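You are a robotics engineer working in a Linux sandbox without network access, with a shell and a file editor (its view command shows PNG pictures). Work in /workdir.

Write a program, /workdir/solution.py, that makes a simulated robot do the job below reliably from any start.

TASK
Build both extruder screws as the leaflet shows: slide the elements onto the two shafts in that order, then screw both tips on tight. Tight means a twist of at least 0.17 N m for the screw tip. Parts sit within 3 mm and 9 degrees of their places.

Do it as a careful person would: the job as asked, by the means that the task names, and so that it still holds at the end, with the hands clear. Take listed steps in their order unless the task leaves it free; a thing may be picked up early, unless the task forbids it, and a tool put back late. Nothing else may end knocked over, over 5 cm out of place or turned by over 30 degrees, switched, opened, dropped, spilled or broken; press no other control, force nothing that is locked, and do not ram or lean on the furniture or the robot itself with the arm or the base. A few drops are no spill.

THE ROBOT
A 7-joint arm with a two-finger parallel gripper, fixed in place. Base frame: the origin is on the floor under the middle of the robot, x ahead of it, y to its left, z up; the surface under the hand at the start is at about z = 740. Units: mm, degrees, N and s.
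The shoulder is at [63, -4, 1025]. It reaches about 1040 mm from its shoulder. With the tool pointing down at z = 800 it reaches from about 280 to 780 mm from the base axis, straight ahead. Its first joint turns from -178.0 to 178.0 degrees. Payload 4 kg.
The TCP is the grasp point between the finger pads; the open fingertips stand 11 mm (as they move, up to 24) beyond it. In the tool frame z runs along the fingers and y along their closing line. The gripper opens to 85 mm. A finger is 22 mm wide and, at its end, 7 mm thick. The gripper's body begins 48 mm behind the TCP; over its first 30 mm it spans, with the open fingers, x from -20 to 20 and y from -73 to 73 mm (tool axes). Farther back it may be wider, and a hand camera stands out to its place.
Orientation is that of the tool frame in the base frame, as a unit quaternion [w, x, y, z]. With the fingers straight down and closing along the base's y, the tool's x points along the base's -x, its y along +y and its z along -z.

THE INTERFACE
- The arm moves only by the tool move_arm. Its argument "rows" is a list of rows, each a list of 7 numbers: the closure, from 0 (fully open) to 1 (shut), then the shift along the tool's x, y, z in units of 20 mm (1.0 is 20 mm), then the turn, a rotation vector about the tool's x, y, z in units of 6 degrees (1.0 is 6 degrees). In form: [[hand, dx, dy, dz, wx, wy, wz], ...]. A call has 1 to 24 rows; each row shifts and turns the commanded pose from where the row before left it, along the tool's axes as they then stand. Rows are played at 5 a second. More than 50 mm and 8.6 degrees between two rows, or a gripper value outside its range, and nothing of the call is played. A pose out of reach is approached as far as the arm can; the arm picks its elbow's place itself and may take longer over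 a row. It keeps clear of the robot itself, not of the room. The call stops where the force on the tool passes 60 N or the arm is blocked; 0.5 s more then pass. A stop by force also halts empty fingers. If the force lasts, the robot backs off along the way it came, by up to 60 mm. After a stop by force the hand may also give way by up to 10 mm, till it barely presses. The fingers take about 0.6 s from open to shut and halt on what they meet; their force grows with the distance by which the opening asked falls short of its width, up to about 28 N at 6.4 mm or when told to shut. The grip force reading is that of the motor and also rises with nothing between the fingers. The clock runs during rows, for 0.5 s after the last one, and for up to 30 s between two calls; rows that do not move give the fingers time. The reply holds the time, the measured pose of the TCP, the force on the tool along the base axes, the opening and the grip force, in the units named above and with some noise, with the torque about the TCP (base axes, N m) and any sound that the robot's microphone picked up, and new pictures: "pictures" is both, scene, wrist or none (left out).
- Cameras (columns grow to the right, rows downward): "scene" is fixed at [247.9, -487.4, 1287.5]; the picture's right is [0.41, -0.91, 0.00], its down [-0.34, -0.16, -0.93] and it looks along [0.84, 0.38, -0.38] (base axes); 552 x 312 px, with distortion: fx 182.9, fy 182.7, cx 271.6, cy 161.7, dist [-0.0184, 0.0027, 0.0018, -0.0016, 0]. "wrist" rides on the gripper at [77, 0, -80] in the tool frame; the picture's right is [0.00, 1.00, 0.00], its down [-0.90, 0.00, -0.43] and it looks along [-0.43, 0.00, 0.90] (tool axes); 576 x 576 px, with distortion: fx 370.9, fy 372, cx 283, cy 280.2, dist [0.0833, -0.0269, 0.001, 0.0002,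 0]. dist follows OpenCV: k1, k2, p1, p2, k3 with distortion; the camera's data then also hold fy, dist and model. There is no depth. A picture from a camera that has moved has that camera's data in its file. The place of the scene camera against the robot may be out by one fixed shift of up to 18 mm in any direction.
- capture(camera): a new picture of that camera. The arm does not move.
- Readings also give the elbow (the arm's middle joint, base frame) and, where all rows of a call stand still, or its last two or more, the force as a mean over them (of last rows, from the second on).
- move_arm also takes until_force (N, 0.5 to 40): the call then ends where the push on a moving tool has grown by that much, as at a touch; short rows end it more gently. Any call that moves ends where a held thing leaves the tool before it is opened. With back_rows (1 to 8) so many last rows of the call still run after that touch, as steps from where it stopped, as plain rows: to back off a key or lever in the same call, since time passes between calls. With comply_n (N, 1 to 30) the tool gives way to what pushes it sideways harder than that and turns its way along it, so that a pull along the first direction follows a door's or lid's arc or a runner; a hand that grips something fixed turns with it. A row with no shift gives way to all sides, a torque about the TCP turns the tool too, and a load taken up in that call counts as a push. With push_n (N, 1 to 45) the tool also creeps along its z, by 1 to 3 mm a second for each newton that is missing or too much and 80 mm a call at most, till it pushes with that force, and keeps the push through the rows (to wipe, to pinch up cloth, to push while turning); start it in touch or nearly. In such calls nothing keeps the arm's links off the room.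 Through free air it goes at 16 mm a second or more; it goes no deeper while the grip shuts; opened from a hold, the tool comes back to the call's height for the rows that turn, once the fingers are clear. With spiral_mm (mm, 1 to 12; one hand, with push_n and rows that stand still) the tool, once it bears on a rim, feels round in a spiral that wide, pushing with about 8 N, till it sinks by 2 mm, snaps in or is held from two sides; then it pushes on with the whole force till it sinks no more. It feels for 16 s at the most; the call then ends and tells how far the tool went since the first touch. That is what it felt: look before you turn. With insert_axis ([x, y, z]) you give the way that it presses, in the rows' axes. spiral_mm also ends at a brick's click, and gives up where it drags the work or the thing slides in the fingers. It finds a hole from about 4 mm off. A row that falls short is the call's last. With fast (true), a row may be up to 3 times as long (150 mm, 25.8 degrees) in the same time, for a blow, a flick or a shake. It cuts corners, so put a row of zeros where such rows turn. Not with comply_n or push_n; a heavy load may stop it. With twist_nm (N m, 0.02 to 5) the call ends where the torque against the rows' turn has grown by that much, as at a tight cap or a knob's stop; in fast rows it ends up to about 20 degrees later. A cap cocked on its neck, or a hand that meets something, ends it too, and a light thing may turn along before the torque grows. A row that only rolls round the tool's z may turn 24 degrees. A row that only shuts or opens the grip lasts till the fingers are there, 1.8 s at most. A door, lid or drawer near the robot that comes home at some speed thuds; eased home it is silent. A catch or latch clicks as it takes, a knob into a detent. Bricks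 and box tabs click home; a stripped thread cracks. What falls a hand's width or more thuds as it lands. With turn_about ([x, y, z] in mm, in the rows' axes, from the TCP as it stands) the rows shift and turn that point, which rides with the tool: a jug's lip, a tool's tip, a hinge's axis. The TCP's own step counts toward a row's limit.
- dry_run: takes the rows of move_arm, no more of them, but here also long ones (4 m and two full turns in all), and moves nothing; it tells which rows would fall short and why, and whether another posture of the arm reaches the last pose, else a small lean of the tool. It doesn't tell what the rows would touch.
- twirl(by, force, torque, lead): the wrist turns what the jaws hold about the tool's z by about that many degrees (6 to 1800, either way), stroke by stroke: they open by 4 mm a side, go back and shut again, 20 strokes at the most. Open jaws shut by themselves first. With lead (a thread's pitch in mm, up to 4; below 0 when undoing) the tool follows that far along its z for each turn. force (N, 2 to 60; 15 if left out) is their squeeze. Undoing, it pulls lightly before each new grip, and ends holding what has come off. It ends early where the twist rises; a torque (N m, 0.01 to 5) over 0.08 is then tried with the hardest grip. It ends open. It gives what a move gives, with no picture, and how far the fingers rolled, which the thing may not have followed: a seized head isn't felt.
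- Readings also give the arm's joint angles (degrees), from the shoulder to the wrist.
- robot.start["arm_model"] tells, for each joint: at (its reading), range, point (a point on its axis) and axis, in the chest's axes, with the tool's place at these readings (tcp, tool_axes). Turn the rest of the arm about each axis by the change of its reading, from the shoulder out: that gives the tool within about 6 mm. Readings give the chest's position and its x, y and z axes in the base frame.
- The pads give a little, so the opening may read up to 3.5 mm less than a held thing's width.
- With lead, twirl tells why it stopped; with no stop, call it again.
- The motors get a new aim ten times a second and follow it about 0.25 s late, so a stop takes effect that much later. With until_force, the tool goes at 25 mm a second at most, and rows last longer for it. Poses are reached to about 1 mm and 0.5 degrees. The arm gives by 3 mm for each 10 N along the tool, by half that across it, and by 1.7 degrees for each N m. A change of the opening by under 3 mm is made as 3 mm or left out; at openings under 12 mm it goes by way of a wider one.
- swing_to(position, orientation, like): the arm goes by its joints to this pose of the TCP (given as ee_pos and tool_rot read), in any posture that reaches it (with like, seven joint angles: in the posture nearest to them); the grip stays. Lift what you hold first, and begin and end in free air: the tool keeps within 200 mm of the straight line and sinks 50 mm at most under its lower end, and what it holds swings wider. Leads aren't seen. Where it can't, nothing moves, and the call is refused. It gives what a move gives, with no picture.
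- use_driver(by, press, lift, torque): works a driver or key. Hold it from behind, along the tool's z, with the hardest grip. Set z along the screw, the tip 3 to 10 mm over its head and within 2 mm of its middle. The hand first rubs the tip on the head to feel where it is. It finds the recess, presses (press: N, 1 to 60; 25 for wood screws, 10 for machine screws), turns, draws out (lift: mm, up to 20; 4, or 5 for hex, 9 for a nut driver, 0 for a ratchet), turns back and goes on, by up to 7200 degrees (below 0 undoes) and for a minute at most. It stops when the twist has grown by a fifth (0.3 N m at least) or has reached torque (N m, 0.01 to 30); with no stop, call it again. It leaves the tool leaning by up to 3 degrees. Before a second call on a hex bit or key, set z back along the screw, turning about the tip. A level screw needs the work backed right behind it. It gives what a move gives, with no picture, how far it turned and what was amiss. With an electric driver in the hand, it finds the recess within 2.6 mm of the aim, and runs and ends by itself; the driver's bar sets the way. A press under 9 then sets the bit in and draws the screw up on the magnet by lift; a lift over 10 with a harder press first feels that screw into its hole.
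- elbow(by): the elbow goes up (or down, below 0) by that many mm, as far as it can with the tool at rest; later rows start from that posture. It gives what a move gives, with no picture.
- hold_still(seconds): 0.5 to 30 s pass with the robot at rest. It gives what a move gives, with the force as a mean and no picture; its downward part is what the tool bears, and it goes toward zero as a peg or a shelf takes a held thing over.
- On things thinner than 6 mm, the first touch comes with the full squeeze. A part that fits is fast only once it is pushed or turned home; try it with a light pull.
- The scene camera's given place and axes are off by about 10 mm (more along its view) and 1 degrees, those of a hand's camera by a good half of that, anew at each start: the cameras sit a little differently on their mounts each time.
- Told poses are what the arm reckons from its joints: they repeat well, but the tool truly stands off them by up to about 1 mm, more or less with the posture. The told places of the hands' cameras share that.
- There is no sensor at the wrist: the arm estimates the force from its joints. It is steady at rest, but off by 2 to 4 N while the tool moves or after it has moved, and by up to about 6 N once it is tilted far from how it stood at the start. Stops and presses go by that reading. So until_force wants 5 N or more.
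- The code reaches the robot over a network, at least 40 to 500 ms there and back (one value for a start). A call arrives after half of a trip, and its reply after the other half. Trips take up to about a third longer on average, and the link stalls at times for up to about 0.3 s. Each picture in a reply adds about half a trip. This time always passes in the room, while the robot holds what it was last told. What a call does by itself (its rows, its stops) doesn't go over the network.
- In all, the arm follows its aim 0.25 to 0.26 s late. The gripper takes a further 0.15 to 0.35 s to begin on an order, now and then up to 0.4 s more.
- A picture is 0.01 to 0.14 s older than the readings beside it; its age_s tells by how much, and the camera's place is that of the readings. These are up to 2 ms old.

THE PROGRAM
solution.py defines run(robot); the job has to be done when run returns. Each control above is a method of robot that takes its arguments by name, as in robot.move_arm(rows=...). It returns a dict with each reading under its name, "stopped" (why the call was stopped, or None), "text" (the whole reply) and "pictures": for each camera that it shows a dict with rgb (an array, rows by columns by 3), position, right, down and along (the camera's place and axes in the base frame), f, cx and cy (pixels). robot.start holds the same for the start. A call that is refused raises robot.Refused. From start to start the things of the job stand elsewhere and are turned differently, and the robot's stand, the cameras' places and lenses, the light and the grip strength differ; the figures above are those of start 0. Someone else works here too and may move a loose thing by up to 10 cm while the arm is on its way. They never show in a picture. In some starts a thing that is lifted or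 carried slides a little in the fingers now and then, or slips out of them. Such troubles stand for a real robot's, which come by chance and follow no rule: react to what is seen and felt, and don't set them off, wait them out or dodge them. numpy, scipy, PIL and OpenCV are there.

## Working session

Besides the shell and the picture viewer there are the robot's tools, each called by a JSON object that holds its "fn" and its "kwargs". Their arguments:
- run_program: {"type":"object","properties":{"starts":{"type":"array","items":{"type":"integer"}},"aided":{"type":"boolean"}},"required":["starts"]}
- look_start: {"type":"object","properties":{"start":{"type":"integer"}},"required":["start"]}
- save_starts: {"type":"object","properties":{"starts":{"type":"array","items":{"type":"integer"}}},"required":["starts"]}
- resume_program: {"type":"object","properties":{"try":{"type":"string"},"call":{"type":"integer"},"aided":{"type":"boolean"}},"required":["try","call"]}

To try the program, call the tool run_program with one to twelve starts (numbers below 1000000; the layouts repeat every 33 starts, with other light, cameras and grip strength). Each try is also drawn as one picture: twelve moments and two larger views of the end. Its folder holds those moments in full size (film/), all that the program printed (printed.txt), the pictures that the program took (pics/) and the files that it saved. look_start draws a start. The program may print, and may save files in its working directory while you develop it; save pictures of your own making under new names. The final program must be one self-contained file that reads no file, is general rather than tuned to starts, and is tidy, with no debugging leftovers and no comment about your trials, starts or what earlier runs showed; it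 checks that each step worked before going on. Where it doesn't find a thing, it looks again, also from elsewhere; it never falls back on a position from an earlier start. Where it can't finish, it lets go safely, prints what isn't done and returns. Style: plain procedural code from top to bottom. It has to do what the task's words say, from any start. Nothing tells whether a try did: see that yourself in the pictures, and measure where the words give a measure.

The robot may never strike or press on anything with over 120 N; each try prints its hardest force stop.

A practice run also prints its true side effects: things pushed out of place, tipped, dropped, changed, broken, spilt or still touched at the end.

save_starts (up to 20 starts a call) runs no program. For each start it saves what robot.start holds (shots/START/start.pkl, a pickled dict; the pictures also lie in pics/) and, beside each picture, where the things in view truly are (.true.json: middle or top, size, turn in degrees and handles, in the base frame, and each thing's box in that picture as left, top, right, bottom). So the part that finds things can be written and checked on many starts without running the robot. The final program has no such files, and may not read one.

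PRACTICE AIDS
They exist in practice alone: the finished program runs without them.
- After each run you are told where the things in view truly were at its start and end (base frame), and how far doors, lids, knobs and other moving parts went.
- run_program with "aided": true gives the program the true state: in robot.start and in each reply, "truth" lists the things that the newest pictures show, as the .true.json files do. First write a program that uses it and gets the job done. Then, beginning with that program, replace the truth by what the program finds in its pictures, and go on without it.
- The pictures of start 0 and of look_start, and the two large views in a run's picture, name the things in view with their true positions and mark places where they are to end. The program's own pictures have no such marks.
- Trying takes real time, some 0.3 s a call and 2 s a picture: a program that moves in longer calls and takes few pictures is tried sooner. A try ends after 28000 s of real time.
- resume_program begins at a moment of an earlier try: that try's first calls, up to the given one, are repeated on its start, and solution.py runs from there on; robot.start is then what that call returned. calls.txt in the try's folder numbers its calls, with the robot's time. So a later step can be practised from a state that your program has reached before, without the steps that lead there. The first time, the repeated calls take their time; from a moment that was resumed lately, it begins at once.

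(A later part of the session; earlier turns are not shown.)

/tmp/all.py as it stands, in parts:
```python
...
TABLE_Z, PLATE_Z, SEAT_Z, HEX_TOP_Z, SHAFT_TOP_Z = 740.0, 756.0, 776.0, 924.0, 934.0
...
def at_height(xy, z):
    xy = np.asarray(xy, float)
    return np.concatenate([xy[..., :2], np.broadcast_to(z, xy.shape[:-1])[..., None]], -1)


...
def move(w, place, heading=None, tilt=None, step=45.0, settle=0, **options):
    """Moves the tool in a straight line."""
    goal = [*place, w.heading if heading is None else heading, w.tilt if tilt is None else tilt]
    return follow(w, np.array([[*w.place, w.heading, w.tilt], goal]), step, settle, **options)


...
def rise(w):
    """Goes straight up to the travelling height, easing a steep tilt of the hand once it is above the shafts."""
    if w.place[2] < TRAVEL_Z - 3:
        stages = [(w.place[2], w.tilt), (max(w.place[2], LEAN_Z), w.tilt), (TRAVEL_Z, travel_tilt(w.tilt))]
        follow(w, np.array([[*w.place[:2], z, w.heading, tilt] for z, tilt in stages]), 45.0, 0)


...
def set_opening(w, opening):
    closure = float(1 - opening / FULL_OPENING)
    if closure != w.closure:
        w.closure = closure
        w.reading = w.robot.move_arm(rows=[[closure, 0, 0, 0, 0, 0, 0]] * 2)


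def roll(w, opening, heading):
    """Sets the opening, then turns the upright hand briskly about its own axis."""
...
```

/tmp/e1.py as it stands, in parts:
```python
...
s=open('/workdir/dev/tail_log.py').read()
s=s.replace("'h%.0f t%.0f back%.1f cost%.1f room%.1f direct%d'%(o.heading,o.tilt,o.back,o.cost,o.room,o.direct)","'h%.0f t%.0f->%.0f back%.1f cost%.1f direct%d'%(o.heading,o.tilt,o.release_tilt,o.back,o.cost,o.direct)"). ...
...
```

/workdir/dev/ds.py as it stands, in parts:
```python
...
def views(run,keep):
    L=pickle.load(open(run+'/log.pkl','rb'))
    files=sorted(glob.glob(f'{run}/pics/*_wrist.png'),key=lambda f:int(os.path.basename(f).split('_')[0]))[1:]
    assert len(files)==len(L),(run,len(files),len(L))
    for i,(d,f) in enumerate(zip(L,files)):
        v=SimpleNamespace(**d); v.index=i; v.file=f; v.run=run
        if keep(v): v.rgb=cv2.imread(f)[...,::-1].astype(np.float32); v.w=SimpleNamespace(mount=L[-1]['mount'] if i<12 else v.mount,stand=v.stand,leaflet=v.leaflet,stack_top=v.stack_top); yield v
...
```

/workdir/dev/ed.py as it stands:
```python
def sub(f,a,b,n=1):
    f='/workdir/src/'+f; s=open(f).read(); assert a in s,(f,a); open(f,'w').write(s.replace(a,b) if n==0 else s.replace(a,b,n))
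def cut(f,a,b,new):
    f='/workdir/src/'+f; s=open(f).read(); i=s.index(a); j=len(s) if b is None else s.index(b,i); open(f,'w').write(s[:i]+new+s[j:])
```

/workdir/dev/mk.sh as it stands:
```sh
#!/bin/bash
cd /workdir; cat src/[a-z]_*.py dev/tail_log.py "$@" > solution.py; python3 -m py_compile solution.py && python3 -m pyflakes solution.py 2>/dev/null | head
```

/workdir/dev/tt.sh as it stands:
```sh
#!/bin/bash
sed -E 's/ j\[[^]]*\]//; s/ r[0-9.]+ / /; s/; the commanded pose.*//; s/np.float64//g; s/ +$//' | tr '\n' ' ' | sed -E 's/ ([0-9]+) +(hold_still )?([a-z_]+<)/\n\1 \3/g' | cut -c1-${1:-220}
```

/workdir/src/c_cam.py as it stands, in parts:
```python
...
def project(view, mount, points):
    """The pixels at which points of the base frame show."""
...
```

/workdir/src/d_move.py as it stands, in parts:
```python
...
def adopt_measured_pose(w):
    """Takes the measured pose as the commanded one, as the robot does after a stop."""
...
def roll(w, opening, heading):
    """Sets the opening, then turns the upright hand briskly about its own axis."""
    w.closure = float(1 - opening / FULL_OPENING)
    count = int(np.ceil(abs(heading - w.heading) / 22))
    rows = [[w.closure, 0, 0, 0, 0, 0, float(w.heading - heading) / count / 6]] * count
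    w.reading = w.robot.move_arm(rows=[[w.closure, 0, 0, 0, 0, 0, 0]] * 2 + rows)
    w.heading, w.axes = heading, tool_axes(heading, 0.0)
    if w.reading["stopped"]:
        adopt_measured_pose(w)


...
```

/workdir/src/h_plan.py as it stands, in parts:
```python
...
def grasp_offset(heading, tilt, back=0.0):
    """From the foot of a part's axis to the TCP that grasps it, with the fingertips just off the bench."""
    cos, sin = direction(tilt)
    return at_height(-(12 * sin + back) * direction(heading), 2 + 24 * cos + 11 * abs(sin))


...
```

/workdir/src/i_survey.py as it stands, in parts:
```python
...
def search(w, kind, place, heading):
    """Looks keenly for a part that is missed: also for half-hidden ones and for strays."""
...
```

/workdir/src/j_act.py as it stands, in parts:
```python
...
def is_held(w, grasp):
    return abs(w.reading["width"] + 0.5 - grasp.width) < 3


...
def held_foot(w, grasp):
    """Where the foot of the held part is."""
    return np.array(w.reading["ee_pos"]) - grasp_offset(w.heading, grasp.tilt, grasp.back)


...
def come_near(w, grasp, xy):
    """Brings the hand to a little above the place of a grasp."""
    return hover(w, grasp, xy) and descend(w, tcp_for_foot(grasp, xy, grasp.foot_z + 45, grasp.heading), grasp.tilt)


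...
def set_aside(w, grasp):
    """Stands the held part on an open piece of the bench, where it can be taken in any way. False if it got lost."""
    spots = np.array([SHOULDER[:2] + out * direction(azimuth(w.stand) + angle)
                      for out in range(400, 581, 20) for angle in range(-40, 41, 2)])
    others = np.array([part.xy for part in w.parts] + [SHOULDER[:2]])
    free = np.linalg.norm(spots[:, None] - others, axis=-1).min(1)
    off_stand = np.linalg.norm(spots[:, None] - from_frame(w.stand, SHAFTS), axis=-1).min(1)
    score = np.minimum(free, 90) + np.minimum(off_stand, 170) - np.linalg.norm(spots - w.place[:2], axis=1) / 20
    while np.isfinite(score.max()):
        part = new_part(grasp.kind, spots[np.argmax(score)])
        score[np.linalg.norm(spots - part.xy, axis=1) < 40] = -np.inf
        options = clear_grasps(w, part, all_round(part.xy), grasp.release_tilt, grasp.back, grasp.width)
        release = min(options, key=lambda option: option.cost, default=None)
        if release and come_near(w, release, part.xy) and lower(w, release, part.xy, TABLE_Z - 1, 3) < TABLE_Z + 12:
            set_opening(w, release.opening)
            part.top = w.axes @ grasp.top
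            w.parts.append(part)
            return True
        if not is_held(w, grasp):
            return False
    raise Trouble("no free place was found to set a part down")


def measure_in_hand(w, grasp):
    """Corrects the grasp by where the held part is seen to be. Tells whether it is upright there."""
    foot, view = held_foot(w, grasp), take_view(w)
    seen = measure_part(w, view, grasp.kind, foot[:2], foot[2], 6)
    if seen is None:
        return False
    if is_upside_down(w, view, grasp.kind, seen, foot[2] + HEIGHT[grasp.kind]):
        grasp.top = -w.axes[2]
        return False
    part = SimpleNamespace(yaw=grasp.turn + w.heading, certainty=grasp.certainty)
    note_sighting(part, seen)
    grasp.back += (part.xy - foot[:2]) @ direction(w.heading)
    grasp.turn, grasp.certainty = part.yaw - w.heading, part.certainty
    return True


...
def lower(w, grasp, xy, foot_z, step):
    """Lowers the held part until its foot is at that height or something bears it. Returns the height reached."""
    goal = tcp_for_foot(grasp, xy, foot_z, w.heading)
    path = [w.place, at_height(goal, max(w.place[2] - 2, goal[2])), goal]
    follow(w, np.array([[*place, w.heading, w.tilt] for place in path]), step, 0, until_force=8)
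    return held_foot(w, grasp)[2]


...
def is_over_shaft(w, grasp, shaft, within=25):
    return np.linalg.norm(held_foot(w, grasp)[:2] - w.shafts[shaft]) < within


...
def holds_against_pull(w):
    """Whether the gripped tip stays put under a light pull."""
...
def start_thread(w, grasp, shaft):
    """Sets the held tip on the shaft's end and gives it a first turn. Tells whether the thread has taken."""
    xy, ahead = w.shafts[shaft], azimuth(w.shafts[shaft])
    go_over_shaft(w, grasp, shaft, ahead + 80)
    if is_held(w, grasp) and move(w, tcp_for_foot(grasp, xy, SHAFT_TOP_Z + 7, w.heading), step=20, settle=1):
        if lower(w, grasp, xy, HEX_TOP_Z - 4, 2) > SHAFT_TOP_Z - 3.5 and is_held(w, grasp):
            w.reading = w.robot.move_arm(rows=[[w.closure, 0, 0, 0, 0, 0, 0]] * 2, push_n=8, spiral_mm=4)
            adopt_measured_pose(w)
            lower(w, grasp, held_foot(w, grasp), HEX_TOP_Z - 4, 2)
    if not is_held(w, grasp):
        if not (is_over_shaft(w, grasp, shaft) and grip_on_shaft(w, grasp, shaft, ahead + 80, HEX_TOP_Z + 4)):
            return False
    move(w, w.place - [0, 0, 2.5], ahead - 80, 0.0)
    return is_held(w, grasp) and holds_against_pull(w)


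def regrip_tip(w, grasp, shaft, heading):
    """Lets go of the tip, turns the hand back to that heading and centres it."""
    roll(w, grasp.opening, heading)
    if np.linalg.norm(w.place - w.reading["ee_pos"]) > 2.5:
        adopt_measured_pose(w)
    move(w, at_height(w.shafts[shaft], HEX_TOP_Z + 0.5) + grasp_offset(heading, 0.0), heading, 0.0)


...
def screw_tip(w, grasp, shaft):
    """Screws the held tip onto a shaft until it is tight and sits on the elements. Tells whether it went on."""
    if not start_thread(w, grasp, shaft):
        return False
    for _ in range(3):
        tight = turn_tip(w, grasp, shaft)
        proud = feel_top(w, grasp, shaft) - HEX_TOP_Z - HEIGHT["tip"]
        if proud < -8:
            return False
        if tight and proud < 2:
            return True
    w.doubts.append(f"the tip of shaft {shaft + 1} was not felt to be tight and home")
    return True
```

```bash
cd /workdir; f=runs/045_start348/trace.txt; n=$(grep -n "^544 " $f | cut -d: -f1); sed -n "$n,\$p" $f | grep -v "spot_strays" | head -24 | cut -c1-200; echo;  grep -h -A1 "hold_still holds_against\|holds_against_pull<" runs/04[1-5]*/trace.txt | grep -v "^--" | head -12 | cut -c1-150; grep -h "# start_thread" runs/0[34]*/trace.txt | sort | uniq -c
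```

```text
544  holds_against_pull<start_thread t1135.7 r950.3 [639.9, -95.8, 959.3] h-89 t0 F[0.4, 0.2, -0.4] Tz-0.04 w23.6 g25.0 j[3, 43, 27, 62, -18, 79, -68]   
      tip [(-135.0, 948.0)]
545  holds_against_pull<start_thread t1137.0 r951.7 [640.1, -96.5, 954.8] h-89 t0 F[-1.1, -1.2, 3.5] Tz0.09 w23.6 g24.8 j[3, 43, 27, 62, -19, 78, -68]   
      tip [(-135.0, 943.0)]
   # start_thread False
546  rise<travel t1138.1 r952.8 [640.2, -95.5, 994.8] h-89 t0 F[-0.5, 1.5, -0.5] Tz0.05 w0.0 g19.6 j[3, 42, 27, 57, -18, 84, -69]  stopped in row 1: the held thing left the tool; the commanded pose is
547  travel<hover t1141.9 r955.0 [468.5, -95.4, 990.2] h-13 t0 F[0.4, -0.3, -0.2] Tz-0.01 w0.0 g19.7 j[-5, 18, 12, 96, -4, 66, 4]   
548  descend<come_near t1143.7 r955.9 [467.0, -94.4, 812.1] h-13 t-0 F[-0.5, -0.8, -1.3] Tz0.08 w0.0 g20.0 j[-7, 34, 9, 110, -8, 37, 7]   
549  lower<set_aside t1147.6 r958.0 [469.2, -94.3, 764.1] h-13 t-0 F[0.0, 0.8, -0.5] Tz0.05 w0.0 g19.3 j[-8, 40, 7, 112, -9, 30, 9] {'until_force': 8}  
550  set_opening<set_aside t1149.2 r958.7 [469.1, -94.3, 764.0] h-13 t-0 F[0.0, 0.5, -1.0] Tz0.01 w36.9 g0.0 j[-8, 40, 7, 112, -9, 30, 9]   
   # choose_part tip [469. -95.] doubt5.0 h-13 t0->0 back0.0 cost0.0 direct1
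551  rise<pick t1151.6 r960.3 [468.9, -95.0, 991.0] h-13 t-0 F[-0.1, -0.8, 0.0] Tz-0.02 w36.9 g0.1 j[-5, 18, 11, 95, -4, 67, 4]   
552  travel<hover t1152.6 r960.8 [470.0, -94.9, 990.8] h-13 t-0 F[0.4, -0.2, -0.6] Tz0.0 w36.9 g0.1 j[-5, 18, 11, 95, -4, 67, 4]   
553 VIEW 100 pick<fit_part 
   # pick None
554  travel<look_from_above t1154.4 r962.6 [450.9, -35.6, 1079.2] h-5 t0 F[0.0, 0.5, -0.3] Tz-0.03 w36.9 g0.0 j[0, 11, 7, 88, -1, 81, 2]   
555 VIEW 101 look_from_above<search 
556  travel<look_from_above t1156.1 r964.6 [487.7, -45.2, 1068.3] h-6 t10 F[1.2, 1.0, -1.7] Tz0.08 w36.9 g0.0 j[0, 10, 7, 92, -2, 68, 2]   
557 VIEW 102 look_from_above<search 
558  travel<look_from_above t1158.2 r967.0 [579.6, 78.7, 1068.9] h9 t10 F[0.9, -1.2, -0.1] Tz0.08 w36.9 g0.2 j[9, 23, 1, 74, -1, 73, 1]   
559 VIEW 103 look_from_above<search 
560  travel<look_from_above t1159.8 r969.2 [615.5, 148.0, 1056.9] h15 t20 F[1.0, 0.4, -1.1] Tz0.05 w36.9 g0.1 j[14, 23, -1, 79, 0, 58, 0]   
561 VIEW 104 look_from_above<search 
562  travel<look_from_above t1162.3 r971.6 [397.3, 201.1, 1080.1] h31 t0 F[1.7, 0.5, -0.6] Tz-0.01 w36.9 g0.0 j[24, 11, -8, 88, 2, 81, -2]   

389 hold_still holds_against_pull<start_thread t824.7 r794.2 [640.0, 46.4, 953.9] h-76 t-0 F[-1.4, 0.4, 2.7] Tz0.09 w23.8 g41.3 j[13, 42, 19, 64, -13,
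      tip [(-94.0, 942.0)]
390  holds_against_pull<start_thread t826.1 r795.9 [640.0, 46.4, 953.9] h-76 t-0 F[0.9, 1.2, -9.5] Tz0.06 w23.8 g41.8 j[13, 42, 19, 63, -13, 77, -72] 
      tip [(-94.0, 942.0)]
391  holds_against_pull<start_thread t827.5 r797.7 [640.0, 46.4, 953.9] h-76 t-0 F[-1.6, 1.4, -1.3] Tz0.06 w23.8 g41.7 j[13, 42, 19, 64, -13, 77, -72]
      tip [(-94.0, 942.0)]
450 hold_still holds_against_pull<start_thread t996.0 r970.0 [640.3, -44.8, 952.9] h-85 t-0 F[-1.4, -0.3, 2.1] Tz0.15 w23.8 g41.8 j[4, 42, 17, 63, -12
      tip [(-63.0, 942.0)]
451  holds_against_pull<start_thread t997.4 r971.6 [640.3, -44.8, 952.9] h-84 t-0 F[0.4, -0.7, -5.3] Tz0.14 w23.8 g41.9 j[4, 42, 17, 63, -12, 77, -72]
      tip [(-63.0, 942.0)]
452  holds_against_pull<start_thread t998.8 r972.9 [640.3, -44.8, 952.9] h-84 t-0 F[-1.1, -0.5, 1.6] Tz0.14 w23.8 g41.4 j[4, 42, 17, 63, -12, 77, -72]
      tip [(-63.0, 942.0)]
      1    # start_thread False
    166    # start_thread True
```

```bash
cd /workdir; cat > dev/t62.py <<'E'
import re,glob,numpy as np,collections
D=[]
for f in sorted(glob.glob('runs/03[3-9]*/trace.txt')+glob.glob('runs/04*/trace.txt')):
    L=open(f).read().split('\n')
    for i,l in enumerate(L):
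        m=re.search(r'# measure (\w+) \[(.*?)\] z([\d.]+) -> \[(.*?)\] yaw([-\d.]+) c([\d.]+) s([\d.]+)  TRUE (.*)',l)
        if not m or float(m[3])<800: continue
        T=eval(m[8]); 
        if not T: continue
        g=np.array(m[2].split(),float); s=np.array(m[4].split(),float); t=np.array(T[0][1][:2])
        D.append((round(np.linalg.norm(s-g),1),round(np.linalg.norm(s-t),1),m[1],m[7],T[0][3],f[5:17],L[i-1].split()[2],L[i+1].split()[-1]))
print(len(D),np.percentile([d[0] for d in D],[50,90,99]))
for d in sorted(D,reverse=True)[:14]: print(*d)
print()
for d in sorted(D,key=lambda d:-d[1])[:8]: print(*d)
print([d[2:] for d in D if d[2] in('kneading','mixing') and (d[4]>170)!=(d[7]=='True')], sum(d[7]=='True' for d in D))
E
python3 dev/t62.py; cat > dev/t63.py <<'E'
import sys; sys.path.insert(0,'dev')
from ds import *
c=[]
for v in views('runs/045_start342',lambda v:v.index in(91,92,93)):
    kind,xy,z,reach=v.calls[0]
    p=project(v,v.w.mount,at_height(xy,z+20)).astype(int); R=40 if v.index==91 else 80
    im=np.clip(v.rgb[...,::-1]*1.0,0,255); im=(255*(im/255)**0.6).astype(np.uint8)
    c.append(cv2.resize(im[p[1]-R:p[1]+R,p[0]-R:p[0]+R],(480,480),interpolation=cv2.INTER_CUBIC))
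cv2.imwrite('/tmp/o.png',np.hstack(c))
E
python3 dev/t63.py
```

```text
1490 [0.9 1.5 2.2]
5.7 6.0 kneading 0.20 180 045_start342 93 False
4.8 11.2 reverse 0.15 90 044_start337 54 False
2.7 2.2 kneading 0.26 0 045_start349 76 False
2.7 1.4 kneading 0.37 0 041_start101 23 False
2.6 5.9 mixing 0.21 52 035_start7/t 78 False
2.6 1.7 kneading 0.40 0 036_start7/t 38 False
2.6 1.0 kneading 0.39 0 035_start3/t 101 False
2.5 2.3 tip 0.00 0 043_start326 103 False
2.5 1.9 kneading 0.22 0 044_start327 77 False
2.4 2.2 tip 0.00 0 041_start100 86 False
2.4 1.4 reverse 0.44 0 044_start339 46 False
2.4 1.4 reverse 0.40 180 043_start7/t 52 False
2.2 2.5 kneading 0.38 0 035_start8/t 38 False
2.2 2.2 kneading 0.29 1 035_start17/ 38 False

4.8 11.2 reverse 0.15 90 044_start337 54 False
0.8 10.0 conveying 0.19 41 044_start333 92 False
1.7 9.7 kneading 0.32 136 036_start30/ 73 False
0.8 6.7 reverse 0.28 34 036_start14/ 48 False
5.7 6.0 kneading 0.20 180 045_start342 93 False
2.6 5.9 mixing 0.21 52 035_start7/t 78 False
0.9 3.6 tip 0.00 0 034_start2/t 75 False
1.7 3.5 tip 0.00 1 044_start340 123 False
[('kneading', '0.30', 0, '041_start103', '23', 'True'), ('kneading', '0.39', 0, '042_start215', '63', 'True'), ('kneading', '0.20', 180, '045_start342', '93', 'False')] 61
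```

View /tmp/o.png

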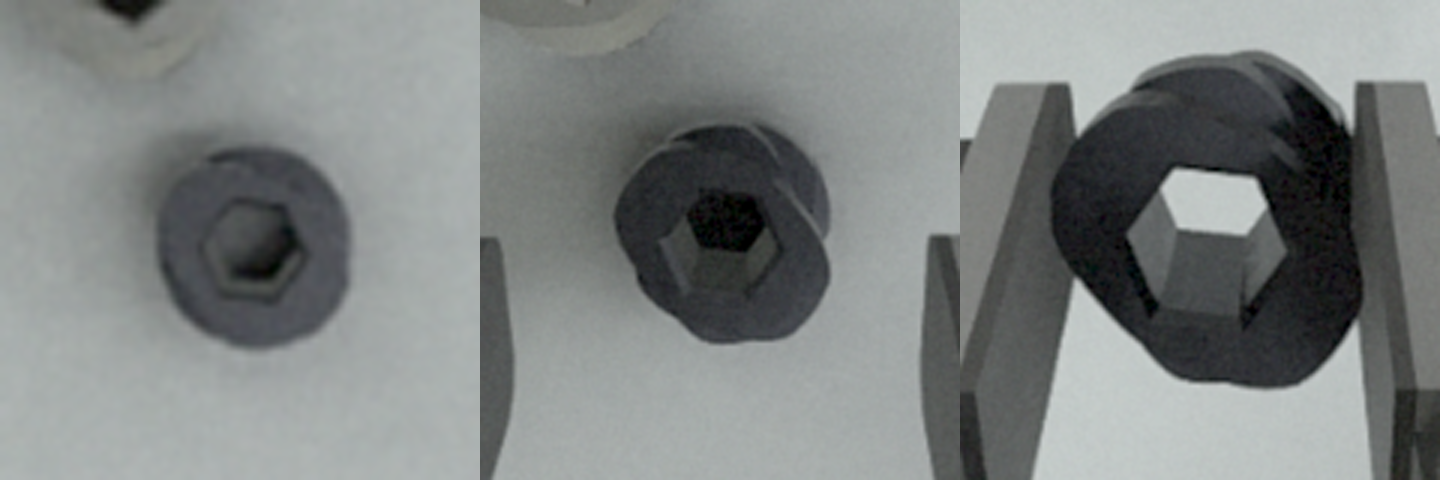

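```bash
cd /workdir; cat > dev/e1.py <<'E'
import sys; sys.path.insert(0,'dev')
from ed import *
sub('j_act.py','foot[:2], foot[2], 6)','foot[:2], foot[2], 3.6)')
cut('j_act.py','''        if release and come_near''','''            set_opening(w, release.opening)''','''        arrived = release and come_near(w, release, part.xy) and is_held(w, grasp)
        if arrived and lower(w, release, part.xy, TABLE_Z - 1, 3) < TABLE_Z + 12:
''')
cut('j_act.py','''    move(w, w.place - [0, 0, 2.5], ahead - 80, 0.0)''','\n\ndef regrip_tip','''    for _ in range(4):
        move(w, w.place - [0, 0, 2.5], ahead - 80, 0.0)
        if not is_held(w, grasp) or held_foot(w, grasp)[2] > SHAFT_TOP_Z - 1:
            return False
        if holds_against_pull(w):
            return True
        roll(w, grasp.opening, ahead + 80)
        set_opening(w, 0)
    return False
''')
sub('j_act.py','''    """Sets the held tip on the shaft's end and gives it a first turn. Tells whether the thread has taken."""''','''    """Sets the held tip on the shaft's end and turns it under a light push. Tells whether the thread has taken."""''')
sub('j_act.py','''    if not start_thread(w, grasp, shaft):
        return False
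    for _ in range(3):
''','''    if not start_thread(w, grasp, shaft):
        # A tip that left the fingers over the shaft may have stayed on it.
        rise(w)
        if is_held(w, grasp) or not is_over_shaft(w, grasp, shaft):
            return False
    for _ in range(3):
''')
E
python3 dev/e1.py; sed -n '/^def holds_against_pull/,/^def feel_top/p' src/j_act.py; grep -h "start_thread<screw_tip" runs/0[34]*/trace.txt | grep "h-" | grep -v "push_n" | sed -E 's/.*r[0-9.]+ \[[-0-9.]+, [-0-9.]+, ([0-9.]+)\].*/\1/' | sort -n | awk '{a[NR]=$1} END{print a[1],a[int(NR*.1)],a[int(NR/2)],a[int(NR*.9)],a[NR-3],a[NR-2],a[NR-1],a[NR]}'; grep -n "^[0-9]* hold_still holds" -h runs/0[34]*/trace.txt | sed -E 's/.*r[0-9.]+ \[[-0-9.]+, [-0-9.]+, ([0-9.]+)\].*/\1/' | sort -n | awk '{a[NR]=$1} END{print a[1],a[int(NR*.1)],a[int(NR/2)],a[int(NR*.9)],a[NR-3],a[NR-2],a[NR-1],a[NR]}'
```

```text
def holds_against_pull(w):
    """Whether the gripped tip stays put under a light pull."""
    start, before = w.place, w.robot.hold_still(seconds=0.5)["ft_force"][2]
    move(w, start + [0, 0, 6], step=3)
    pull = before - w.reading["ft_force"][2]
    move(w, start, step=3)
    return pull > 4


def start_thread(w, grasp, shaft):
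    """Sets the held tip on the shaft's end and turns it under a light push. Tells whether the thread has taken."""
    xy, ahead = w.shafts[shaft], azimuth(w.shafts[shaft])
    go_over_shaft(w, grasp, shaft, ahead + 80)
    if is_held(w, grasp) and move(w, tcp_for_foot(grasp, xy, SHAFT_TOP_Z + 7, w.heading), step=20, settle=1):
        if lower(w, grasp, xy, HEX_TOP_Z - 4, 2) > SHAFT_TOP_Z - 3.5 and is_held(w, grasp):
            w.reading = w.robot.move_arm(rows=[[w.closure, 0, 0, 0, 0, 0, 0]] * 2, push_n=8, spiral_mm=4)
            adopt_measured_pose(w)
            lower(w, grasp, held_foot(w, grasp), HEX_TOP_Z - 4, 2)
    if not is_held(w, grasp):
        if not (is_over_shaft(w, grasp, shaft) and grip_on_shaft(w, grasp, shaft, ahead + 80, HEX_TOP_Z + 4)):
            return False
    for _ in range(4):
        move(w, w.place - [0, 0, 2.5], ahead - 80, 0.0)
        if not is_held(w, grasp) or held_foot(w, grasp)[2] > SHAFT_TOP_Z - 1:
            return False
        if holds_against_pull(w):
            return True
        roll(w, grasp.opening, ahead + 80)
        set_opening(w, 0)
    return False


def regrip_tip(w, grasp, shaft, heading):
    """Lets go of the tip, turns the hand back to that heading and centres it."""
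    roll(w, grasp.opening, heading)
    if np.linalg.norm(w.place - w.reading["ee_pos"]) > 2.5:
        adopt_measured_pose(w)
    move(w, at_height(w.shafts[shaft], HEX_TOP_Z + 0.5) + grasp_offset(heading, 0.0), heading, 0.0)


def turn_tip(w, grasp, shaft):
    """Turns a tip down its thread, stroke by stroke, and tightens it. Tells whether the twist showed it tight."""
    ahead = azimuth(w.shafts[shaft])
    for _ in range(8):
        regrip_tip(w, grasp, shaft, ahead + 120)
        roll(w, 0, ahead - 120)
        if not is_held(w, grasp):
            return False
    for limit in [{}] + [{"twist_nm": TIGHT}] * 8:
        regrip_tip(w, grasp, shaft, ahead + 50)
        set_opening(w, 0)
        move(w, w.place, ahead - 50, **limit)
        if "torque grew" in (w.reading["stopped"] or ""):
            return True
    return False


def feel_top(w, grasp, shaft):
952.0 953.6 954.4 955.1 955.4 955.5 955.7 955.7
952.0 953.6 954.4 955.1 955.4 955.4 955.7 955.7
```

```bash
cd /workdir; cat > dev/e1.py <<'E'
import sys; sys.path.insert(0,'dev')
from ed import *
sub('d_move.py','count = int(np.ceil(abs(heading - w.heading) / 22))','count = max(1, int(np.ceil(abs(heading - w.heading) / 22)))')
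s=open('src/j_act.py').read(); i=s.index('def regrip_tip'); j=s.index('def turn_tip'); s=s[:i]+s[j:]; open('src/j_act.py','w').write(s)
sub('j_act.py','def start_thread','''def regrip_tip(w, grasp, shaft, heading, raised=0.5):
    """Lets go of the tip, turns the hand back to that heading and centres it, raised that far above the tip's seat."""
    roll(w, grasp.opening, heading)
    if np.linalg.norm(w.place - w.reading["ee_pos"]) > 2.5:
        adopt_measured_pose(w)
    move(w, at_height(w.shafts[shaft], HEX_TOP_Z + raised) + grasp_offset(heading, 0.0), heading, 0.0)


def start_thread''')
sub('j_act.py','''        roll(w, grasp.opening, ahead + 80)
        set_opening(w, 0)
    return False''','''        regrip_tip(w, grasp, shaft, ahead + 80, raised=4)
        set_opening(w, 0)
    return False''')
E
python3 dev/e1.py; cat > dev/e_tip4.py <<'E'

_move=move; CNT=[0]
def move(w,place,heading=None,tilt=None,**k):
    if sys._getframe(1).f_code.co_name=='start_thread' and heading is not None:
        CNT[0]+=1
        if CNT[0] in (1,3,4): heading=w.heading-4; place=w.place+0
    return _move(w,place,heading,tilt,**k)
E
dev/mk.sh dev/e_tip4.py
```

```text
(no output)
```

{"fn": "run_program", "kwargs": {"starts": [348,351,352,353,354,355,356,357], "aided": true}}

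```text
start 348: the program ran to its end; ended at 921 s after 422 calls; force stops 0; side effects: none; picture: runs/046_start348/film.png
truly, at the start (base frame, mm): conveying element middle [767.0, 214.0, 753.0], turned 127.0 degrees; kneading block middle [493.0, -109.0, 750.0], turned 17.0 degrees; reverse element middle [741.0, -106.0, 747.0], turned 134.0 degrees; conveying element middle [639.0, 106.0, 753.0], turned 90.0 degrees; mixing element middle [476.0, 48.0, 748.0], turned -99.0 degrees; kneading block middle [498.0, -20.0, 750.0], turned -153.0 degrees; conveying element middle [688.0, 171.0, 753.0], turned 135.0 degrees; conveying element middle [680.0, -191.0, 753.0], turned -36.0 degrees; kneading block middle [602.0, -432.0, 750.0], turned 140.0 degrees; reverse element middle [547.0, -249.0, 747.0], turned -41.0 degrees; conveying element middle [762.0, 21.0, 753.0], turned 64.0 degrees; mixing element middle [702.0, -316.0, 748.0], turned 108.0 degrees; kneading block middle [547.0, -156.0, 750.0], turned 24.0 degrees; conveying element middle [494.0, -365.0, 753.0], turned 1.0 degrees; screw tip middle [514.0, 254.0, 754.0], turned -70.0 degrees; screw tip middle [445.0, -217.0, 754.0], turned 134.0 degrees
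truly, at the end (base frame, mm): conveying element middle [640.0, -5.0, 849.0], turned 87.0 degrees; kneading block middle [640.0, -94.0, 812.0], turned 90.0 degrees; reverse element middle [640.0, -5.0, 829.0], turned 88.0 degrees; conveying element middle [640.0, -5.0, 911.0], turned 86.0 degrees; mixing element middle [640.0, -5.0, 870.0], turned 148.0 degrees; kneading block middle [640.0, -5.0, 812.0], turned 89.0 degrees; conveying element middle [640.0, -5.0, 789.0], turned 90.0 degrees; conveying element middle [640.0, -95.0, 911.0], turned -93.0 degrees; kneading block middle [640.0, -95.0, 888.0], turned -92.0 degrees; reverse element middle [640.0, -95.0, 829.0], turned 89.0 degrees; conveying element middle [640.0, -95.0, 789.0], turned 90.0 degrees; mixing element middle [640.0, -95.0, 870.0], turned -152.0 degrees; kneading block middle [640.0, -5.0, 888.0], turned -93.0 degrees; conveying element middle [640.0, -95.0, 849.0], turned 89.0 degrees; screw tip middle [640.0, -95.0, 938.0], turned -35.0 degrees; screw tip middle [640.0, -5.0, 938.0], turned -121.0 degrees
Both screws are built and their tips are tight.

start 351: the program ran to its end; ended at 888 s after 422 calls; force stops 0; side effects: none; picture: runs/046_start351/film.png
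truly, at the start (base frame, mm): conveying element middle [487.0, 607.0, 753.0], turned 29.0 degrees; kneading block middle [384.0, 282.0, 750.0], turned 173.0 degrees; reverse element middle [652.0, 402.0, 747.0], turned 5.0 degrees; conveying element middle [459.0, 294.0, 753.0], turned 138.0 degrees; mixing element middle [626.0, 567.0, 748.0], turned 158.0 degrees; kneading block middle [632.0, 499.0, 750.0], turned 23.0 degrees; conveying element middle [414.0, 447.0, 753.0], turned 69.0 degrees; conveying element middle [512.0, 47.0, 753.0], turned 64.0 degrees; kneading block middle [702.0, -24.0, 750.0], turned -44.0 degrees; reverse element middle [669.0, 167.0, 747.0], turned 102.0 degrees; conveying element middle [584.0, -16.0, 753.0], turned -78.0 degrees; mixing element middle [450.0, -64.0, 748.0], turned 118.0 degrees; kneading block middle [480.0, 220.0, 750.0], turned 120.0 degrees; conveying element middle [719.0, 229.0, 753.0], turned -28.0 degrees; screw tip middle [733.0, 374.0, 754.0], turned -138.0 degrees; screw tip middle [375.0, 96.0, 754.0], turned 88.0 degrees
truly, at the end (base frame, mm): conveying element middle [590.0, 205.0, 911.0], turned -95.0 degrees; kneading block middle [590.0, 205.0, 812.0], turned -91.0 degrees; reverse element middle [590.0, 295.0, 829.0], turned -93.0 degrees; conveying element middle [590.0, 205.0, 789.0], turned 89.0 degrees; mixing element middle [590.0, 205.0, 870.0], turned 147.0 degrees; kneading block middle [590.0, 295.0, 888.0], turned 86.0 degrees; conveying element middle [590.0, 295.0, 911.0], turned 85.0 degrees; conveying element middle [590.0, 295.0, 849.0], turned 88.0 degrees; kneading block middle [590.0, 295.0, 812.0], turned -91.0 degrees; reverse element middle [590.0, 205.0, 829.0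], turned 90.0 degrees; conveying element middle [590.0, 205.0, 849.0], turned -91.0 degrees; mixing element middle [590.0, 295.0, 870.0], turned 27.0 degrees; kneading block middle [590.0, 205.0, 888.0], turned 87.0 degrees; conveying element middle [590.0, 295.0, 789.0], turned -91.0 degrees; screw tip middle [590.0, 205.0, 938.0], turned -102.0 degrees; screw tip middle [590.0, 295.0, 938.0], turned 173.0 degrees
Both screws are built and their tips are tight.

start 352: the program ran to its end; ended at 855 s after 419 calls; force stops 0; side effects: none; picture: runs/046_start352/film.png
truly, at the start (base frame, mm): conveying element middle [519.0, 230.0, 753.0], turned -153.0 degrees; kneading block middle [779.0, 296.0, 750.0], turned 113.0 degrees; reverse element middle [488.0, 348.0, 747.0], turned 140.0 degrees; conveying element middle [782.0, 45.0, 753.0], turned -116.0 degrees; mixing element middle [732.0, 347.0, 748.0], turned 94.0 degrees; kneading block middle [610.0, 221.0, 750.0], turned -78.0 degrees; conveying element middle [696.0, 407.0, 753.0], turned -153.0 degrees; conveying element middle [712.0, 159.0, 753.0], turned -168.0 degrees; kneading block middle [578.0, -254.0, 750.0], turned -84.0 degrees; reverse element middle [479.0, 136.0, 747.0], turned -99.0 degrees; conveying element middle [558.0, -124.0, 753.0], turned 5.0 degrees; mixing element middle [680.0, -187.0, 748.0], turned 159.0 degrees; kneading block middle [605.0, -159.0, 750.0], turned -3.0 degrees; conveying element middle [666.0, -96.0, 753.0], turned -64.0 degrees; screw tip middle [556.0, 61.0, 754.0], turned -163.0 degrees; screw tip middle [493.0, 81.0, 754.0], turned -146.0 degrees
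truly, at the end (base frame, mm): conveying element middle [640.0, 5.0, 849.0], turned -91.0 degrees; kneading block middle [640.0, 95.0, 888.0], turned 87.0 degrees; reverse element middle [640.0, 95.0, 829.0], turned 88.0 degrees; conveying element middle [640.0, 95.0, 789.0], turned -90.0 degrees; mixing element middle [640.0, 5.0, 870.0], turned 150.0 degrees; kneading block middle [640.0, 95.0, 812.0], turned -91.0 degrees; conveying element middle [640.0, 5.0, 789.0], turned -90.0 degrees; conveying element middle [640.0, 5.0, 911.0], turned -91.0 degrees; kneading block middle [640.0, 5.0, 812.0], turned -90.0 degrees; reverse element middle [640.0, 5.0, 829.0], turned 91.0 degrees; conveying element middle [640.0, 95.0, 849.0], turned -92.0 degrees; mixing element middle [640.0, 95.0, 870.0], turned 87.0 degrees; kneading block middle [640.0, 5.0, 888.0], turned -97.0 degrees; conveying element middle [640.0, 95.0, 911.0], turned -94.0 degrees; screw tip middle [640.0, 5.0, 938.0], turned 176.0 degrees; screw tip middle [640.0, 95.0, 938.0], turned -80.0 degrees
Both screws are built and their tips are tight.

start 353: the program ran to its end; ended at 885 s after 413 calls; force stops 0; side effects: none; picture: runs/046_start353/film.png
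truly, at the start (base frame, mm): conveying element middle [456.0, -62.0, 753.0], turned 149.0 degrees; kneading block middle [653.0, -400.0, 750.0], turned 27.0 degrees; reverse element middle [558.0, -131.0, 747.0], turned -119.0 degrees; conveying element middle [612.0, -180.0, 753.0], turned -86.0 degrees; mixing element middle [337.0, -185.0, 748.0], turned -178.0 degrees; kneading block middle [687.0, -293.0, 750.0], turned 140.0 degrees; conveying element middle [400.0, -331.0, 753.0], turned 49.0 degrees; conveying element middle [396.0, -526.0, 753.0], turned -7.0 degrees; kneading block middle [554.0, -506.0, 750.0], turned -71.0 degrees; reverse element middle [267.0, -315.0, 747.0], turned -120.0 degrees; conveying element middle [328.0, -341.0, 753.0], turned -119.0 degrees; mixing element middle [242.0, -697.0, 748.0], turned 63.0 degrees; kneading block middle [414.0, -624.0, 750.0], turned -179.0 degrees; conveying element middle [576.0, -397.0, 753.0], turned -79.0 degrees; screw tip middle [526.0, -230.0, 754.0], turned 133.0 degrees; screw tip middle [465.0, -456.0, 754.0], turned -59.0 degrees
truly, at the end (base frame, mm): conveying element middle [484.0, -350.0, 911.0], turned -139.0 degrees; kneading block middle [421.0, -414.0, 888.0], turned 41.0 degrees; reverse element middle [484.0, -350.0, 829.0], turned -136.0 degrees; conveying element middle [421.0, -414.0, 789.0], turned -136.0 degrees; mixing element middle [421.0, -414.0, 870.0], turned -79.0 degrees; kneading block middle [484.0, -350.0, 888.0], turned 42.0 degrees; conveying element middle [421.0, -414.0, 911.0], turned 40.0 degrees; conveying element middle [421.0, -414.0, 849.0], turned 42.0 degrees; kneading block middle [484.0, -350.0, 812.0], turned -136.0 degrees; reverse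 element middle [421.0, -414.0, 829.0], turned -136.0 degrees; conveying element middle [484.0, -350.0, 849.0], turned -137.0 degrees; mixing element middle [484.0, -350.0, 870.0], turned 102.0 degrees; kneading block middle [421.0, -414.0, 812.0], turned -136.0 degrees; conveying element middle [484.0, -350.0, 789.0], turned -135.0 degrees; screw tip middle [484.0, -350.0, 938.0], turned -174.0 degrees; screw tip middle [421.0, -414.0, 938.0], turned 0.0 degrees
Both screws are built and their tips are tight.

start 354: the program ran to its end; ended at 892 s after 406 calls; force stops 0; side effects: none; picture: runs/046_start354/film.png
truly, at the start (base frame, mm): conveying element middle [373.0, 50.0, 753.0], turned 18.0 degrees; kneading block middle [620.0, 125.0, 750.0], turned 74.0 degrees; reverse element middle [407.0, 289.0, 747.0], turned 110.0 degrees; conveying element middle [630.0, 295.0, 753.0], turned 141.0 degrees; mixing element middle [513.0, 146.0, 748.0], turned 19.0 degrees; kneading block middle [632.0, 215.0, 750.0], turned 55.0 degrees; conveying element middle [652.0, -53.0, 753.0], turned -104.0 degrees; conveying element middle [431.0, -129.0, 753.0], turned 37.0 degrees; kneading block middle [636.0, -295.0, 750.0], turned -176.0 degrees; reverse element middle [716.0, -228.0, 747.0], turned 121.0 degrees; conveying element middle [406.0, -235.0, 753.0], turned 74.0 degrees; mixing element middle [546.0, -143.0, 748.0], turned -134.0 degrees; kneading block middle [482.0, -354.0, 750.0], turned -157.0 degrees; conveying element middle [542.0, -197.0, 753.0], turned -167.0 degrees; screw tip middle [341.0, 191.0, 754.0], turned -113.0 degrees; screw tip middle [715.0, -129.0, 754.0], turned 99.0 degrees
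truly, at the end (base frame, mm): conveying element middle [540.0, -45.0, 911.0], turned 86.0 degrees; kneading block middle [540.0, -45.0, 888.0], turned -94.0 degrees; reverse element middle [540.0, -45.0, 829.0], turned 88.0 degrees; conveying element middle [540.0, -45.0, 789.0], turned 89.0 degrees; mixing element middle [540.0, -45.0, 870.0], turned 146.0 degrees; kneading block middle [540.0, -45.0, 812.0], turned 89.0 degrees; conveying element middle [540.0, 45.0, 789.0], turned -92.0 degrees; conveying element middle [540.0, 45.0, 911.0], turned 85.0 degrees; kneading block middle [540.0, 45.0, 812.0], turned 88.0 degrees; reverse element middle [540.0, 45.0, 829.0], turned 88.0 degrees; conveying element middle [540.0, 45.0, 849.0], turned 87.0 degrees; mixing element middle [540.0, 45.0, 870.0], turned 146.0 degrees; kneading block middle [540.0, 45.0, 888.0], turned -95.0 degrees; conveying element middle [540.0, -45.0, 849.0], turned -92.0 degrees; screw tip middle [540.0, 45.0, 938.0], turned -93.0 degrees; screw tip middle [540.0, -45.0, 938.0], turned -161.0 degrees
Both screws are built and their tips are tight.

start 355: the program ran to its end; ended at 861 s after 423 calls; force stops 0; side effects: none; picture: runs/046_start355/film.png
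truly, at the start (base frame, mm): conveying element middle [493.0, -120.0, 753.0], turned 110.0 degrees; kneading block middle [743.0, -27.0, 750.0], turned -62.0 degrees; reverse element middle [655.0, -25.0, 747.0], turned -161.0 degrees; conveying element middle [434.0, -11.0, 753.0], turned 29.0 degrees; mixing element middle [721.0, 112.0, 748.0], turned -167.0 degrees; kneading block middle [486.0, 92.0, 750.0], turned 3.0 degrees; conveying element middle [510.0, 12.0, 753.0], turned 96.0 degrees; conveying element middle [682.0, -179.0, 753.0], turned 143.0 degrees; kneading block middle [648.0, -272.0, 750.0], turned 10.0 degrees; reverse element middle [700.0, -271.0, 747.0], turned 141.0 degrees; conveying element middle [744.0, 47.0, 753.0], turned 121.0 degrees; mixing element middle [809.0, -229.0, 748.0], turned 93.0 degrees; kneading block middle [609.0, -363.0, 750.0], turned -165.0 degrees; conveying element middle [590.0, -221.0, 753.0], turned 95.0 degrees; screw tip middle [675.0, 195.0, 754.0], turned 43.0 degrees; screw tip middle [672.0, -103.0, 754.0], turned 16.0 degrees
truly, at the end (base frame, mm): conveying element middle [590.0, -45.0, 849.0], turned 87.0 degrees; kneading block middle [590.0, 45.0, 812.0], turned -91.0 degrees; reverse element middle [590.0, -45.0, 829.0], turned -91.0 degrees; conveying element middle [590.0, 45.0, 911.0], turned -94.0 degrees; mixing element middle [590.0, -45.0, 870.0], turned -93.0 degrees; kneading block middle [590.0, -45.0, 888.0], turned 87.0 degrees; conveying element middle [590.0, -45.0, 911.0], turned 86.0 degrees; conveying element middle [590.0, 45.0, 849.0], turned 89.0 degrees; kneading block middle [590.0, -45.0, 812.0], turned 89.0 degrees; reverse element middle [590.0, 45.0, 829.0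], turned 88.0 degrees; conveying element middle [590.0, 45.0, 789.0], turned 90.0 degrees; mixing element middle [590.0, 45.0, 870.0], turned 87.0 degrees; kneading block middle [590.0, 45.0, 888.0], turned -93.0 degrees; conveying element middle [590.0, -45.0, 789.0], turned 89.0 degrees; screw tip middle [590.0, -45.0, 938.0], turned 87.0 degrees; screw tip middle [590.0, 45.0, 938.0], turned 98.0 degrees
Both screws are built and their tips are tight.

start 356: the program ran to its end; ended at 913 s after 419 calls; force stops 0; side effects: none; picture: runs/046_start356/film.png
truly, at the start (base frame, mm): conveying element middle [690.0, 357.0, 753.0], turned 22.0 degrees; kneading block middle [357.0, 101.0, 750.0], turned 94.0 degrees; reverse element middle [522.0, 263.0, 747.0], turned -122.0 degrees; conveying element middle [434.0, 39.0, 753.0], turned 79.0 degrees; mixing element middle [343.0, 7.0, 748.0], turned -108.0 degrees; kneading block middle [608.0, 137.0, 750.0], turned -52.0 degrees; conveying element middle [443.0, 118.0, 753.0], turned 171.0 degrees; conveying element middle [638.0, -104.0, 753.0], turned -123.0 degrees; kneading block middle [555.0, -148.0, 750.0], turned -86.0 degrees; reverse element middle [386.0, -236.0, 747.0], turned 179.0 degrees; conveying element middle [699.0, 68.0, 753.0], turned 160.0 degrees; mixing element middle [664.0, -187.0, 748.0], turned 23.0 degrees; kneading block middle [667.0, 8.0, 750.0], turned -80.0 degrees; conveying element middle [594.0, -232.0, 753.0], turned -158.0 degrees; screw tip middle [714.0, 259.0, 754.0], turned 166.0 degrees; screw tip middle [444.0, -21.0, 754.0], turned -14.0 degrees
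truly, at the end (base frame, mm): conveying element middle [540.0, -45.0, 849.0], turned 88.0 degrees; kneading block middle [540.0, -45.0, 888.0], turned 87.0 degrees; reverse element middle [540.0, 45.0, 829.0], turned 88.0 degrees; conveying element middle [540.0, 45.0, 911.0], turned 85.0 degrees; mixing element middle [540.0, -45.0, 870.0], turned -152.0 degrees; kneading block middle [540.0, 45.0, 888.0], turned -94.0 degrees; conveying element middle [540.0, -45.0, 911.0], turned -94.0 degrees; conveying element middle [540.0, 45.0, 849.0], turned -92.0 degrees; kneading block middle [540.0, -45.0, 812.0], turned -90.0 degrees; reverse element middle [540.0, -45.0, 829.0], turned -93.0 degrees; conveying element middle [540.0, -45.0, 789.0], turned -90.0 degrees; mixing element middle [540.0, 45.0, 870.0], turned 27.0 degrees; kneading block middle [540.0, 45.0, 812.0], turned -91.0 degrees; conveying element middle [540.0, 45.0, 789.0], turned 90.0 degrees; screw tip middle [540.0, -45.0, 938.0], turned -162.0 degrees; screw tip middle [540.0, 45.0, 938.0], turned 129.0 degrees
Both screws are built and their tips are tight.

start 357: the program ran to its end; ended at 914 s after 416 calls; force stops 0; side effects: none; picture: runs/046_start357/film.png
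truly, at the start (base frame, mm): conveying element middle [407.0, 190.0, 753.0], turned -4.0 degrees; kneading block middle [366.0, -190.0, 750.0], turned -89.0 degrees; reverse element middle [435.0, 95.0, 747.0], turned 166.0 degrees; conveying element middle [685.0, 115.0, 753.0], turned 105.0 degrees; mixing element middle [642.0, -125.0, 748.0], turned -14.0 degrees; kneading block middle [593.0, 208.0, 750.0], turned 18.0 degrees; conveying element middle [659.0, -39.0, 753.0], turned 122.0 degrees; conveying element middle [598.0, -358.0, 753.0], turned -100.0 degrees; kneading block middle [611.0, -207.0, 750.0], turned 136.0 degrees; reverse element middle [450.0, -378.0, 747.0], turned -57.0 degrees; conveying element middle [619.0, 127.0, 753.0], turned 134.0 degrees; mixing element middle [443.0, -69.0, 748.0], turned 125.0 degrees; kneading block middle [711.0, -330.0, 750.0], turned -69.0 degrees; conveying element middle [535.0, -257.0, 753.0], turned 155.0 degrees; screw tip middle [556.0, 99.0, 754.0], turned -151.0 degrees; screw tip middle [387.0, -109.0, 754.0], turned -110.0 degrees
truly, at the end (base frame, mm): conveying element middle [540.0, -95.0, 911.0], turned 86.0 degrees; kneading block middle [540.0, -95.0, 888.0], turned -93.0 degrees; reverse element middle [540.0, -95.0, 829.0], turned -92.0 degrees; conveying element middle [540.0, -5.0, 849.0], turned 88.0 degrees; mixing element middle [540.0, -5.0, 870.0], turned 28.0 degrees; kneading block middle [540.0, -5.0, 812.0], turned -91.0 degrees; conveying element middle [540.0, -5.0, 789.0], turned 90.0 degrees; conveying element middle [540.0, -95.0, 789.0], turned -91.0 degrees; kneading block middle [540.0, -5.0, 888.0], turned -93.0 degrees; reverse element middle [540.0, -5.0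, 829.0], turned -91.0 degrees; conveying element middle [540.0, -95.0, 849.0], turned -93.0 degrees; mixing element middle [540.0, -95.0, 870.0], turned 87.0 degrees; kneading block middle [540.0, -95.0, 812.0], turned 89.0 degrees; conveying element middle [540.0, -5.0, 911.0], turned 87.0 degrees; screw tip middle [540.0, -5.0, 938.0], turned -95.0 degrees; screw tip middle [540.0, -95.0, 938.0], turned -36.0 degrees
Both screws are built and their tips are tight.
```

```bash
cd /workdir; python3 dev/sum.py 'runs/046_*' | cut -c1-220; for f in runs/046_*/trace.txt; do echo $f $(grep -c "hold_still holds" $f) $(grep "# start_thread\|# feel_top\|# turn_tip" $f | awk '{print $3}') $(grep -A1 "# measure [a-z]* .* z9[0-9][0-9]" $f | grep -c "> None"); done; f=runs/046_start352/trace.txt; n=$(grep -n "start_thread<" $f | head -1 | cut -d: -f1); sed -n "$n,+32p" $f | dev/tt.sh 170
```

```text
046_start348 pickNone 2 indirect 0 aside 0 search 0 thud 0 spiral 0 pickstop 0 slideF 0 twists 0 offs 0 unreach 0 top ['950.9', '951.0'] tw 2 j6min -1 Fmax 14.3 grip 24.8 
046_start351 pickNone 1 indirect 1 aside 1 search 0 thud 0 spiral 1 pickstop 0 slideF 0 twists 0 offs 0 unreach 0 top ['951.1', '951.0'] tw 2 j6min 16 Fmax 11.6 grip 28.7 
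046_start352 pickNone 2 indirect 0 aside 0 search 1 thud 1 spiral 2 pickstop 0 slideF 0 twists 0 offs 0 unreach 0 top ['950.2', '950.1'] tw 2 j6min 10 Fmax 12.5 grip 37.8 
046_start353 pickNone 0 indirect 1 aside 1 search 0 thud 0 spiral 0 pickstop 0 slideF 0 twists 0 offs 0 unreach 0 top ['951.3', '951.0'] tw 2 j6min -16 Fmax 8.0 grip 42.7 
046_start354 pickNone 1 indirect 0 aside 0 search 0 thud 0 spiral 0 pickstop 0 slideF 0 twists 0 offs 0 unreach 0 top ['950.9', '951.1'] tw 2 j6min -18 Fmax 9.7 grip 28.6 
046_start355 pickNone 0 indirect 1 aside 1 search 0 thud 0 spiral 0 pickstop 0 slideF 0 twists 0 offs 0 unreach 0 top ['951.1', '951.3'] tw 2 j6min -3 Fmax 12.0 grip 35.7 
046_start356 pickNone 0 indirect 1 aside 1 search 0 thud 0 spiral 1 pickstop 0 slideF 0 twists 0 offs 0 unreach 0 top ['951.1', '950.7'] tw 2 j6min 12 Fmax 10.0 grip 38.650000000000006 
046_start357 pickNone 0 indirect 0 aside 0 search 0 thud 0 spiral 0 pickstop 0 slideF 0 twists 1 offs 0 unreach 0 top ['950.2', '949.8'] tw 2 j6min -8 Fmax 12.8 grip 35.8 
runs/046_start348/trace.txt 2 True True 950.9 True True 951.0 0
runs/046_start351/trace.txt 2 True True 951.1 True True 951.0 0
runs/046_start352/trace.txt 2 True True 950.2 True True 950.1 0
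runs/046_start353/trace.txt 2 True True 951.3 True True 951.0 0
runs/046_start354/trace.txt 2 True True 950.9 True True 951.1 0
runs/046_start355/trace.txt 2 True True 951.1 True True 951.3 0
runs/046_start356/trace.txt 2 True True 951.1 True True 950.7 0
runs/046_start357/trace.txt 2 True True 950.2 True True 949.8 0
317  start_thread<screw_tip t586.3 [636.8, 95.8, 967.3] h89 t-0 F[-0.2, -0.2, -0.6] Tz0.11 w23.5 g37.5       tip [(-67.0, 955.0)]
318 lower<start_thread t588.3 [639.4, 96.1, 961.3] h89 t-0 F[-0.6, 0.4, 1.1] Tz0.13 w23.5 g37.4 {'until_force': 8} stopped in row 7: the force on the tool changed by as m
319 start_thread<screw_tip t592.9 [639.1, 93.3, 954.8] h89 t0 F[0.1, 0.9, 0.5] Tz0.16 w23.5 g37.9 {'push_n': 8, 'spiral_mm': 4} stopped in row 2: it sank and bears again,
320 lower<start_thread t594.5 [639.2, 93.3, 954.8] h90 t0 F[0.4, 1.4, 0.7] Tz0.19 w23.5 g37.9 {'until_force': 8} stopped in row 5: the force on the tool changed by as muc
321 start_thread<screw_tip t595.3 [639.3, 93.5, 954.8] h85 t-0 F[-1.7, -0.9, 0.1] Tz0.16 w23.5 g38.0       tip [(-72.0, 943.0)]
322 holds_against_pull<start_thread t596.4 [639.3, 93.5, 954.8] h86 t-0 F[-1.6, -0.8, 0.3] Tz0.17 w23.5 g37.6 {'seconds': 0.5}       tip [(-72.0, 943.0)]
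323 holds_against_pull<start_thread t597.6 [639.4, 93.5, 954.9] h86 t-0 F[0.6, -0.6, -12.5] Tz0.17 w23.5 g38.3       tip [(-73.0, 943.0)]
324 holds_against_pull<start_thread t598.8 [639.4, 93.5, 954.9] h86 t-0 F[-2.6, -1.0, -2.8] Tz0.17 w23.5 g37.7       tip [(-73.0, 943.0)]    # start_thread True
325 roll<regrip_tip t600.8 [639.4, 93.0, 954.4] h129 t-0 F[-0.6, -0.7, -1.3] Tz-0.03 w36.7 g0.0
326 regrip_tip<turn_tip t601.6 [638.5, 94.4, 950.1] h129 t-0 F[-0.2, 0.6, -0.4] Tz0.0 w36.7 g0.1       tip [(-73.0, 943.0)]
327 roll<turn_tip t607.0 [639.3, 94.3, 949.7] h-111 t0 F[2.2, 0.3, 1.4] Tz0.14 w23.5 g37.8       tip [(51.0, 942.0)]
328 roll<regrip_tip t611.9 [638.1, 93.7, 951.2] h129 t0 F[0.1, 0.1, -0.7] Tz0.04 w36.4 g0.1
329 regrip_tip<turn_tip t612.7 [638.4, 94.9, 950.8] h129 t0 F[0.2, -0.7, -1.0] Tz0.03 w36.4 g0.0       tip [(51.0, 942.0)]
330 roll<turn_tip t618.0 [639.1, 93.5, 949.9] h-111 t0 F[0.3, -1.6, 0.6] Tz0.01 w23.5 g38.1       tip [(173.0, 941.0)]
331 roll<regrip_tip t622.9 [638.5, 95.0, 950.7] h130 t-0 F[-0.9, 0.8, -1.3] Tz0.0 w37.7 g0.1
332 regrip_tip<turn_tip t623.7 [638.4, 94.9, 950.5] h129 t-0 F[-1.1, 0.9, -0.6] Tz0.0 w37.7 g0.1       tip [(173.0, 941.0)]
333 roll<turn_tip t628.6 [638.8, 93.4, 950.1] h-111 t0 F[0.6, -1.4, 0.5] Tz-0.09 w23.1 g38.3       tip [(-66.0, 940.0)]
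334 roll<regrip_tip t633.4 [638.8, 94.4, 950.8] h129 t-0 F[-1.9, 0.4, 0.0] Tz0.03 w37.7 g0.0 
```

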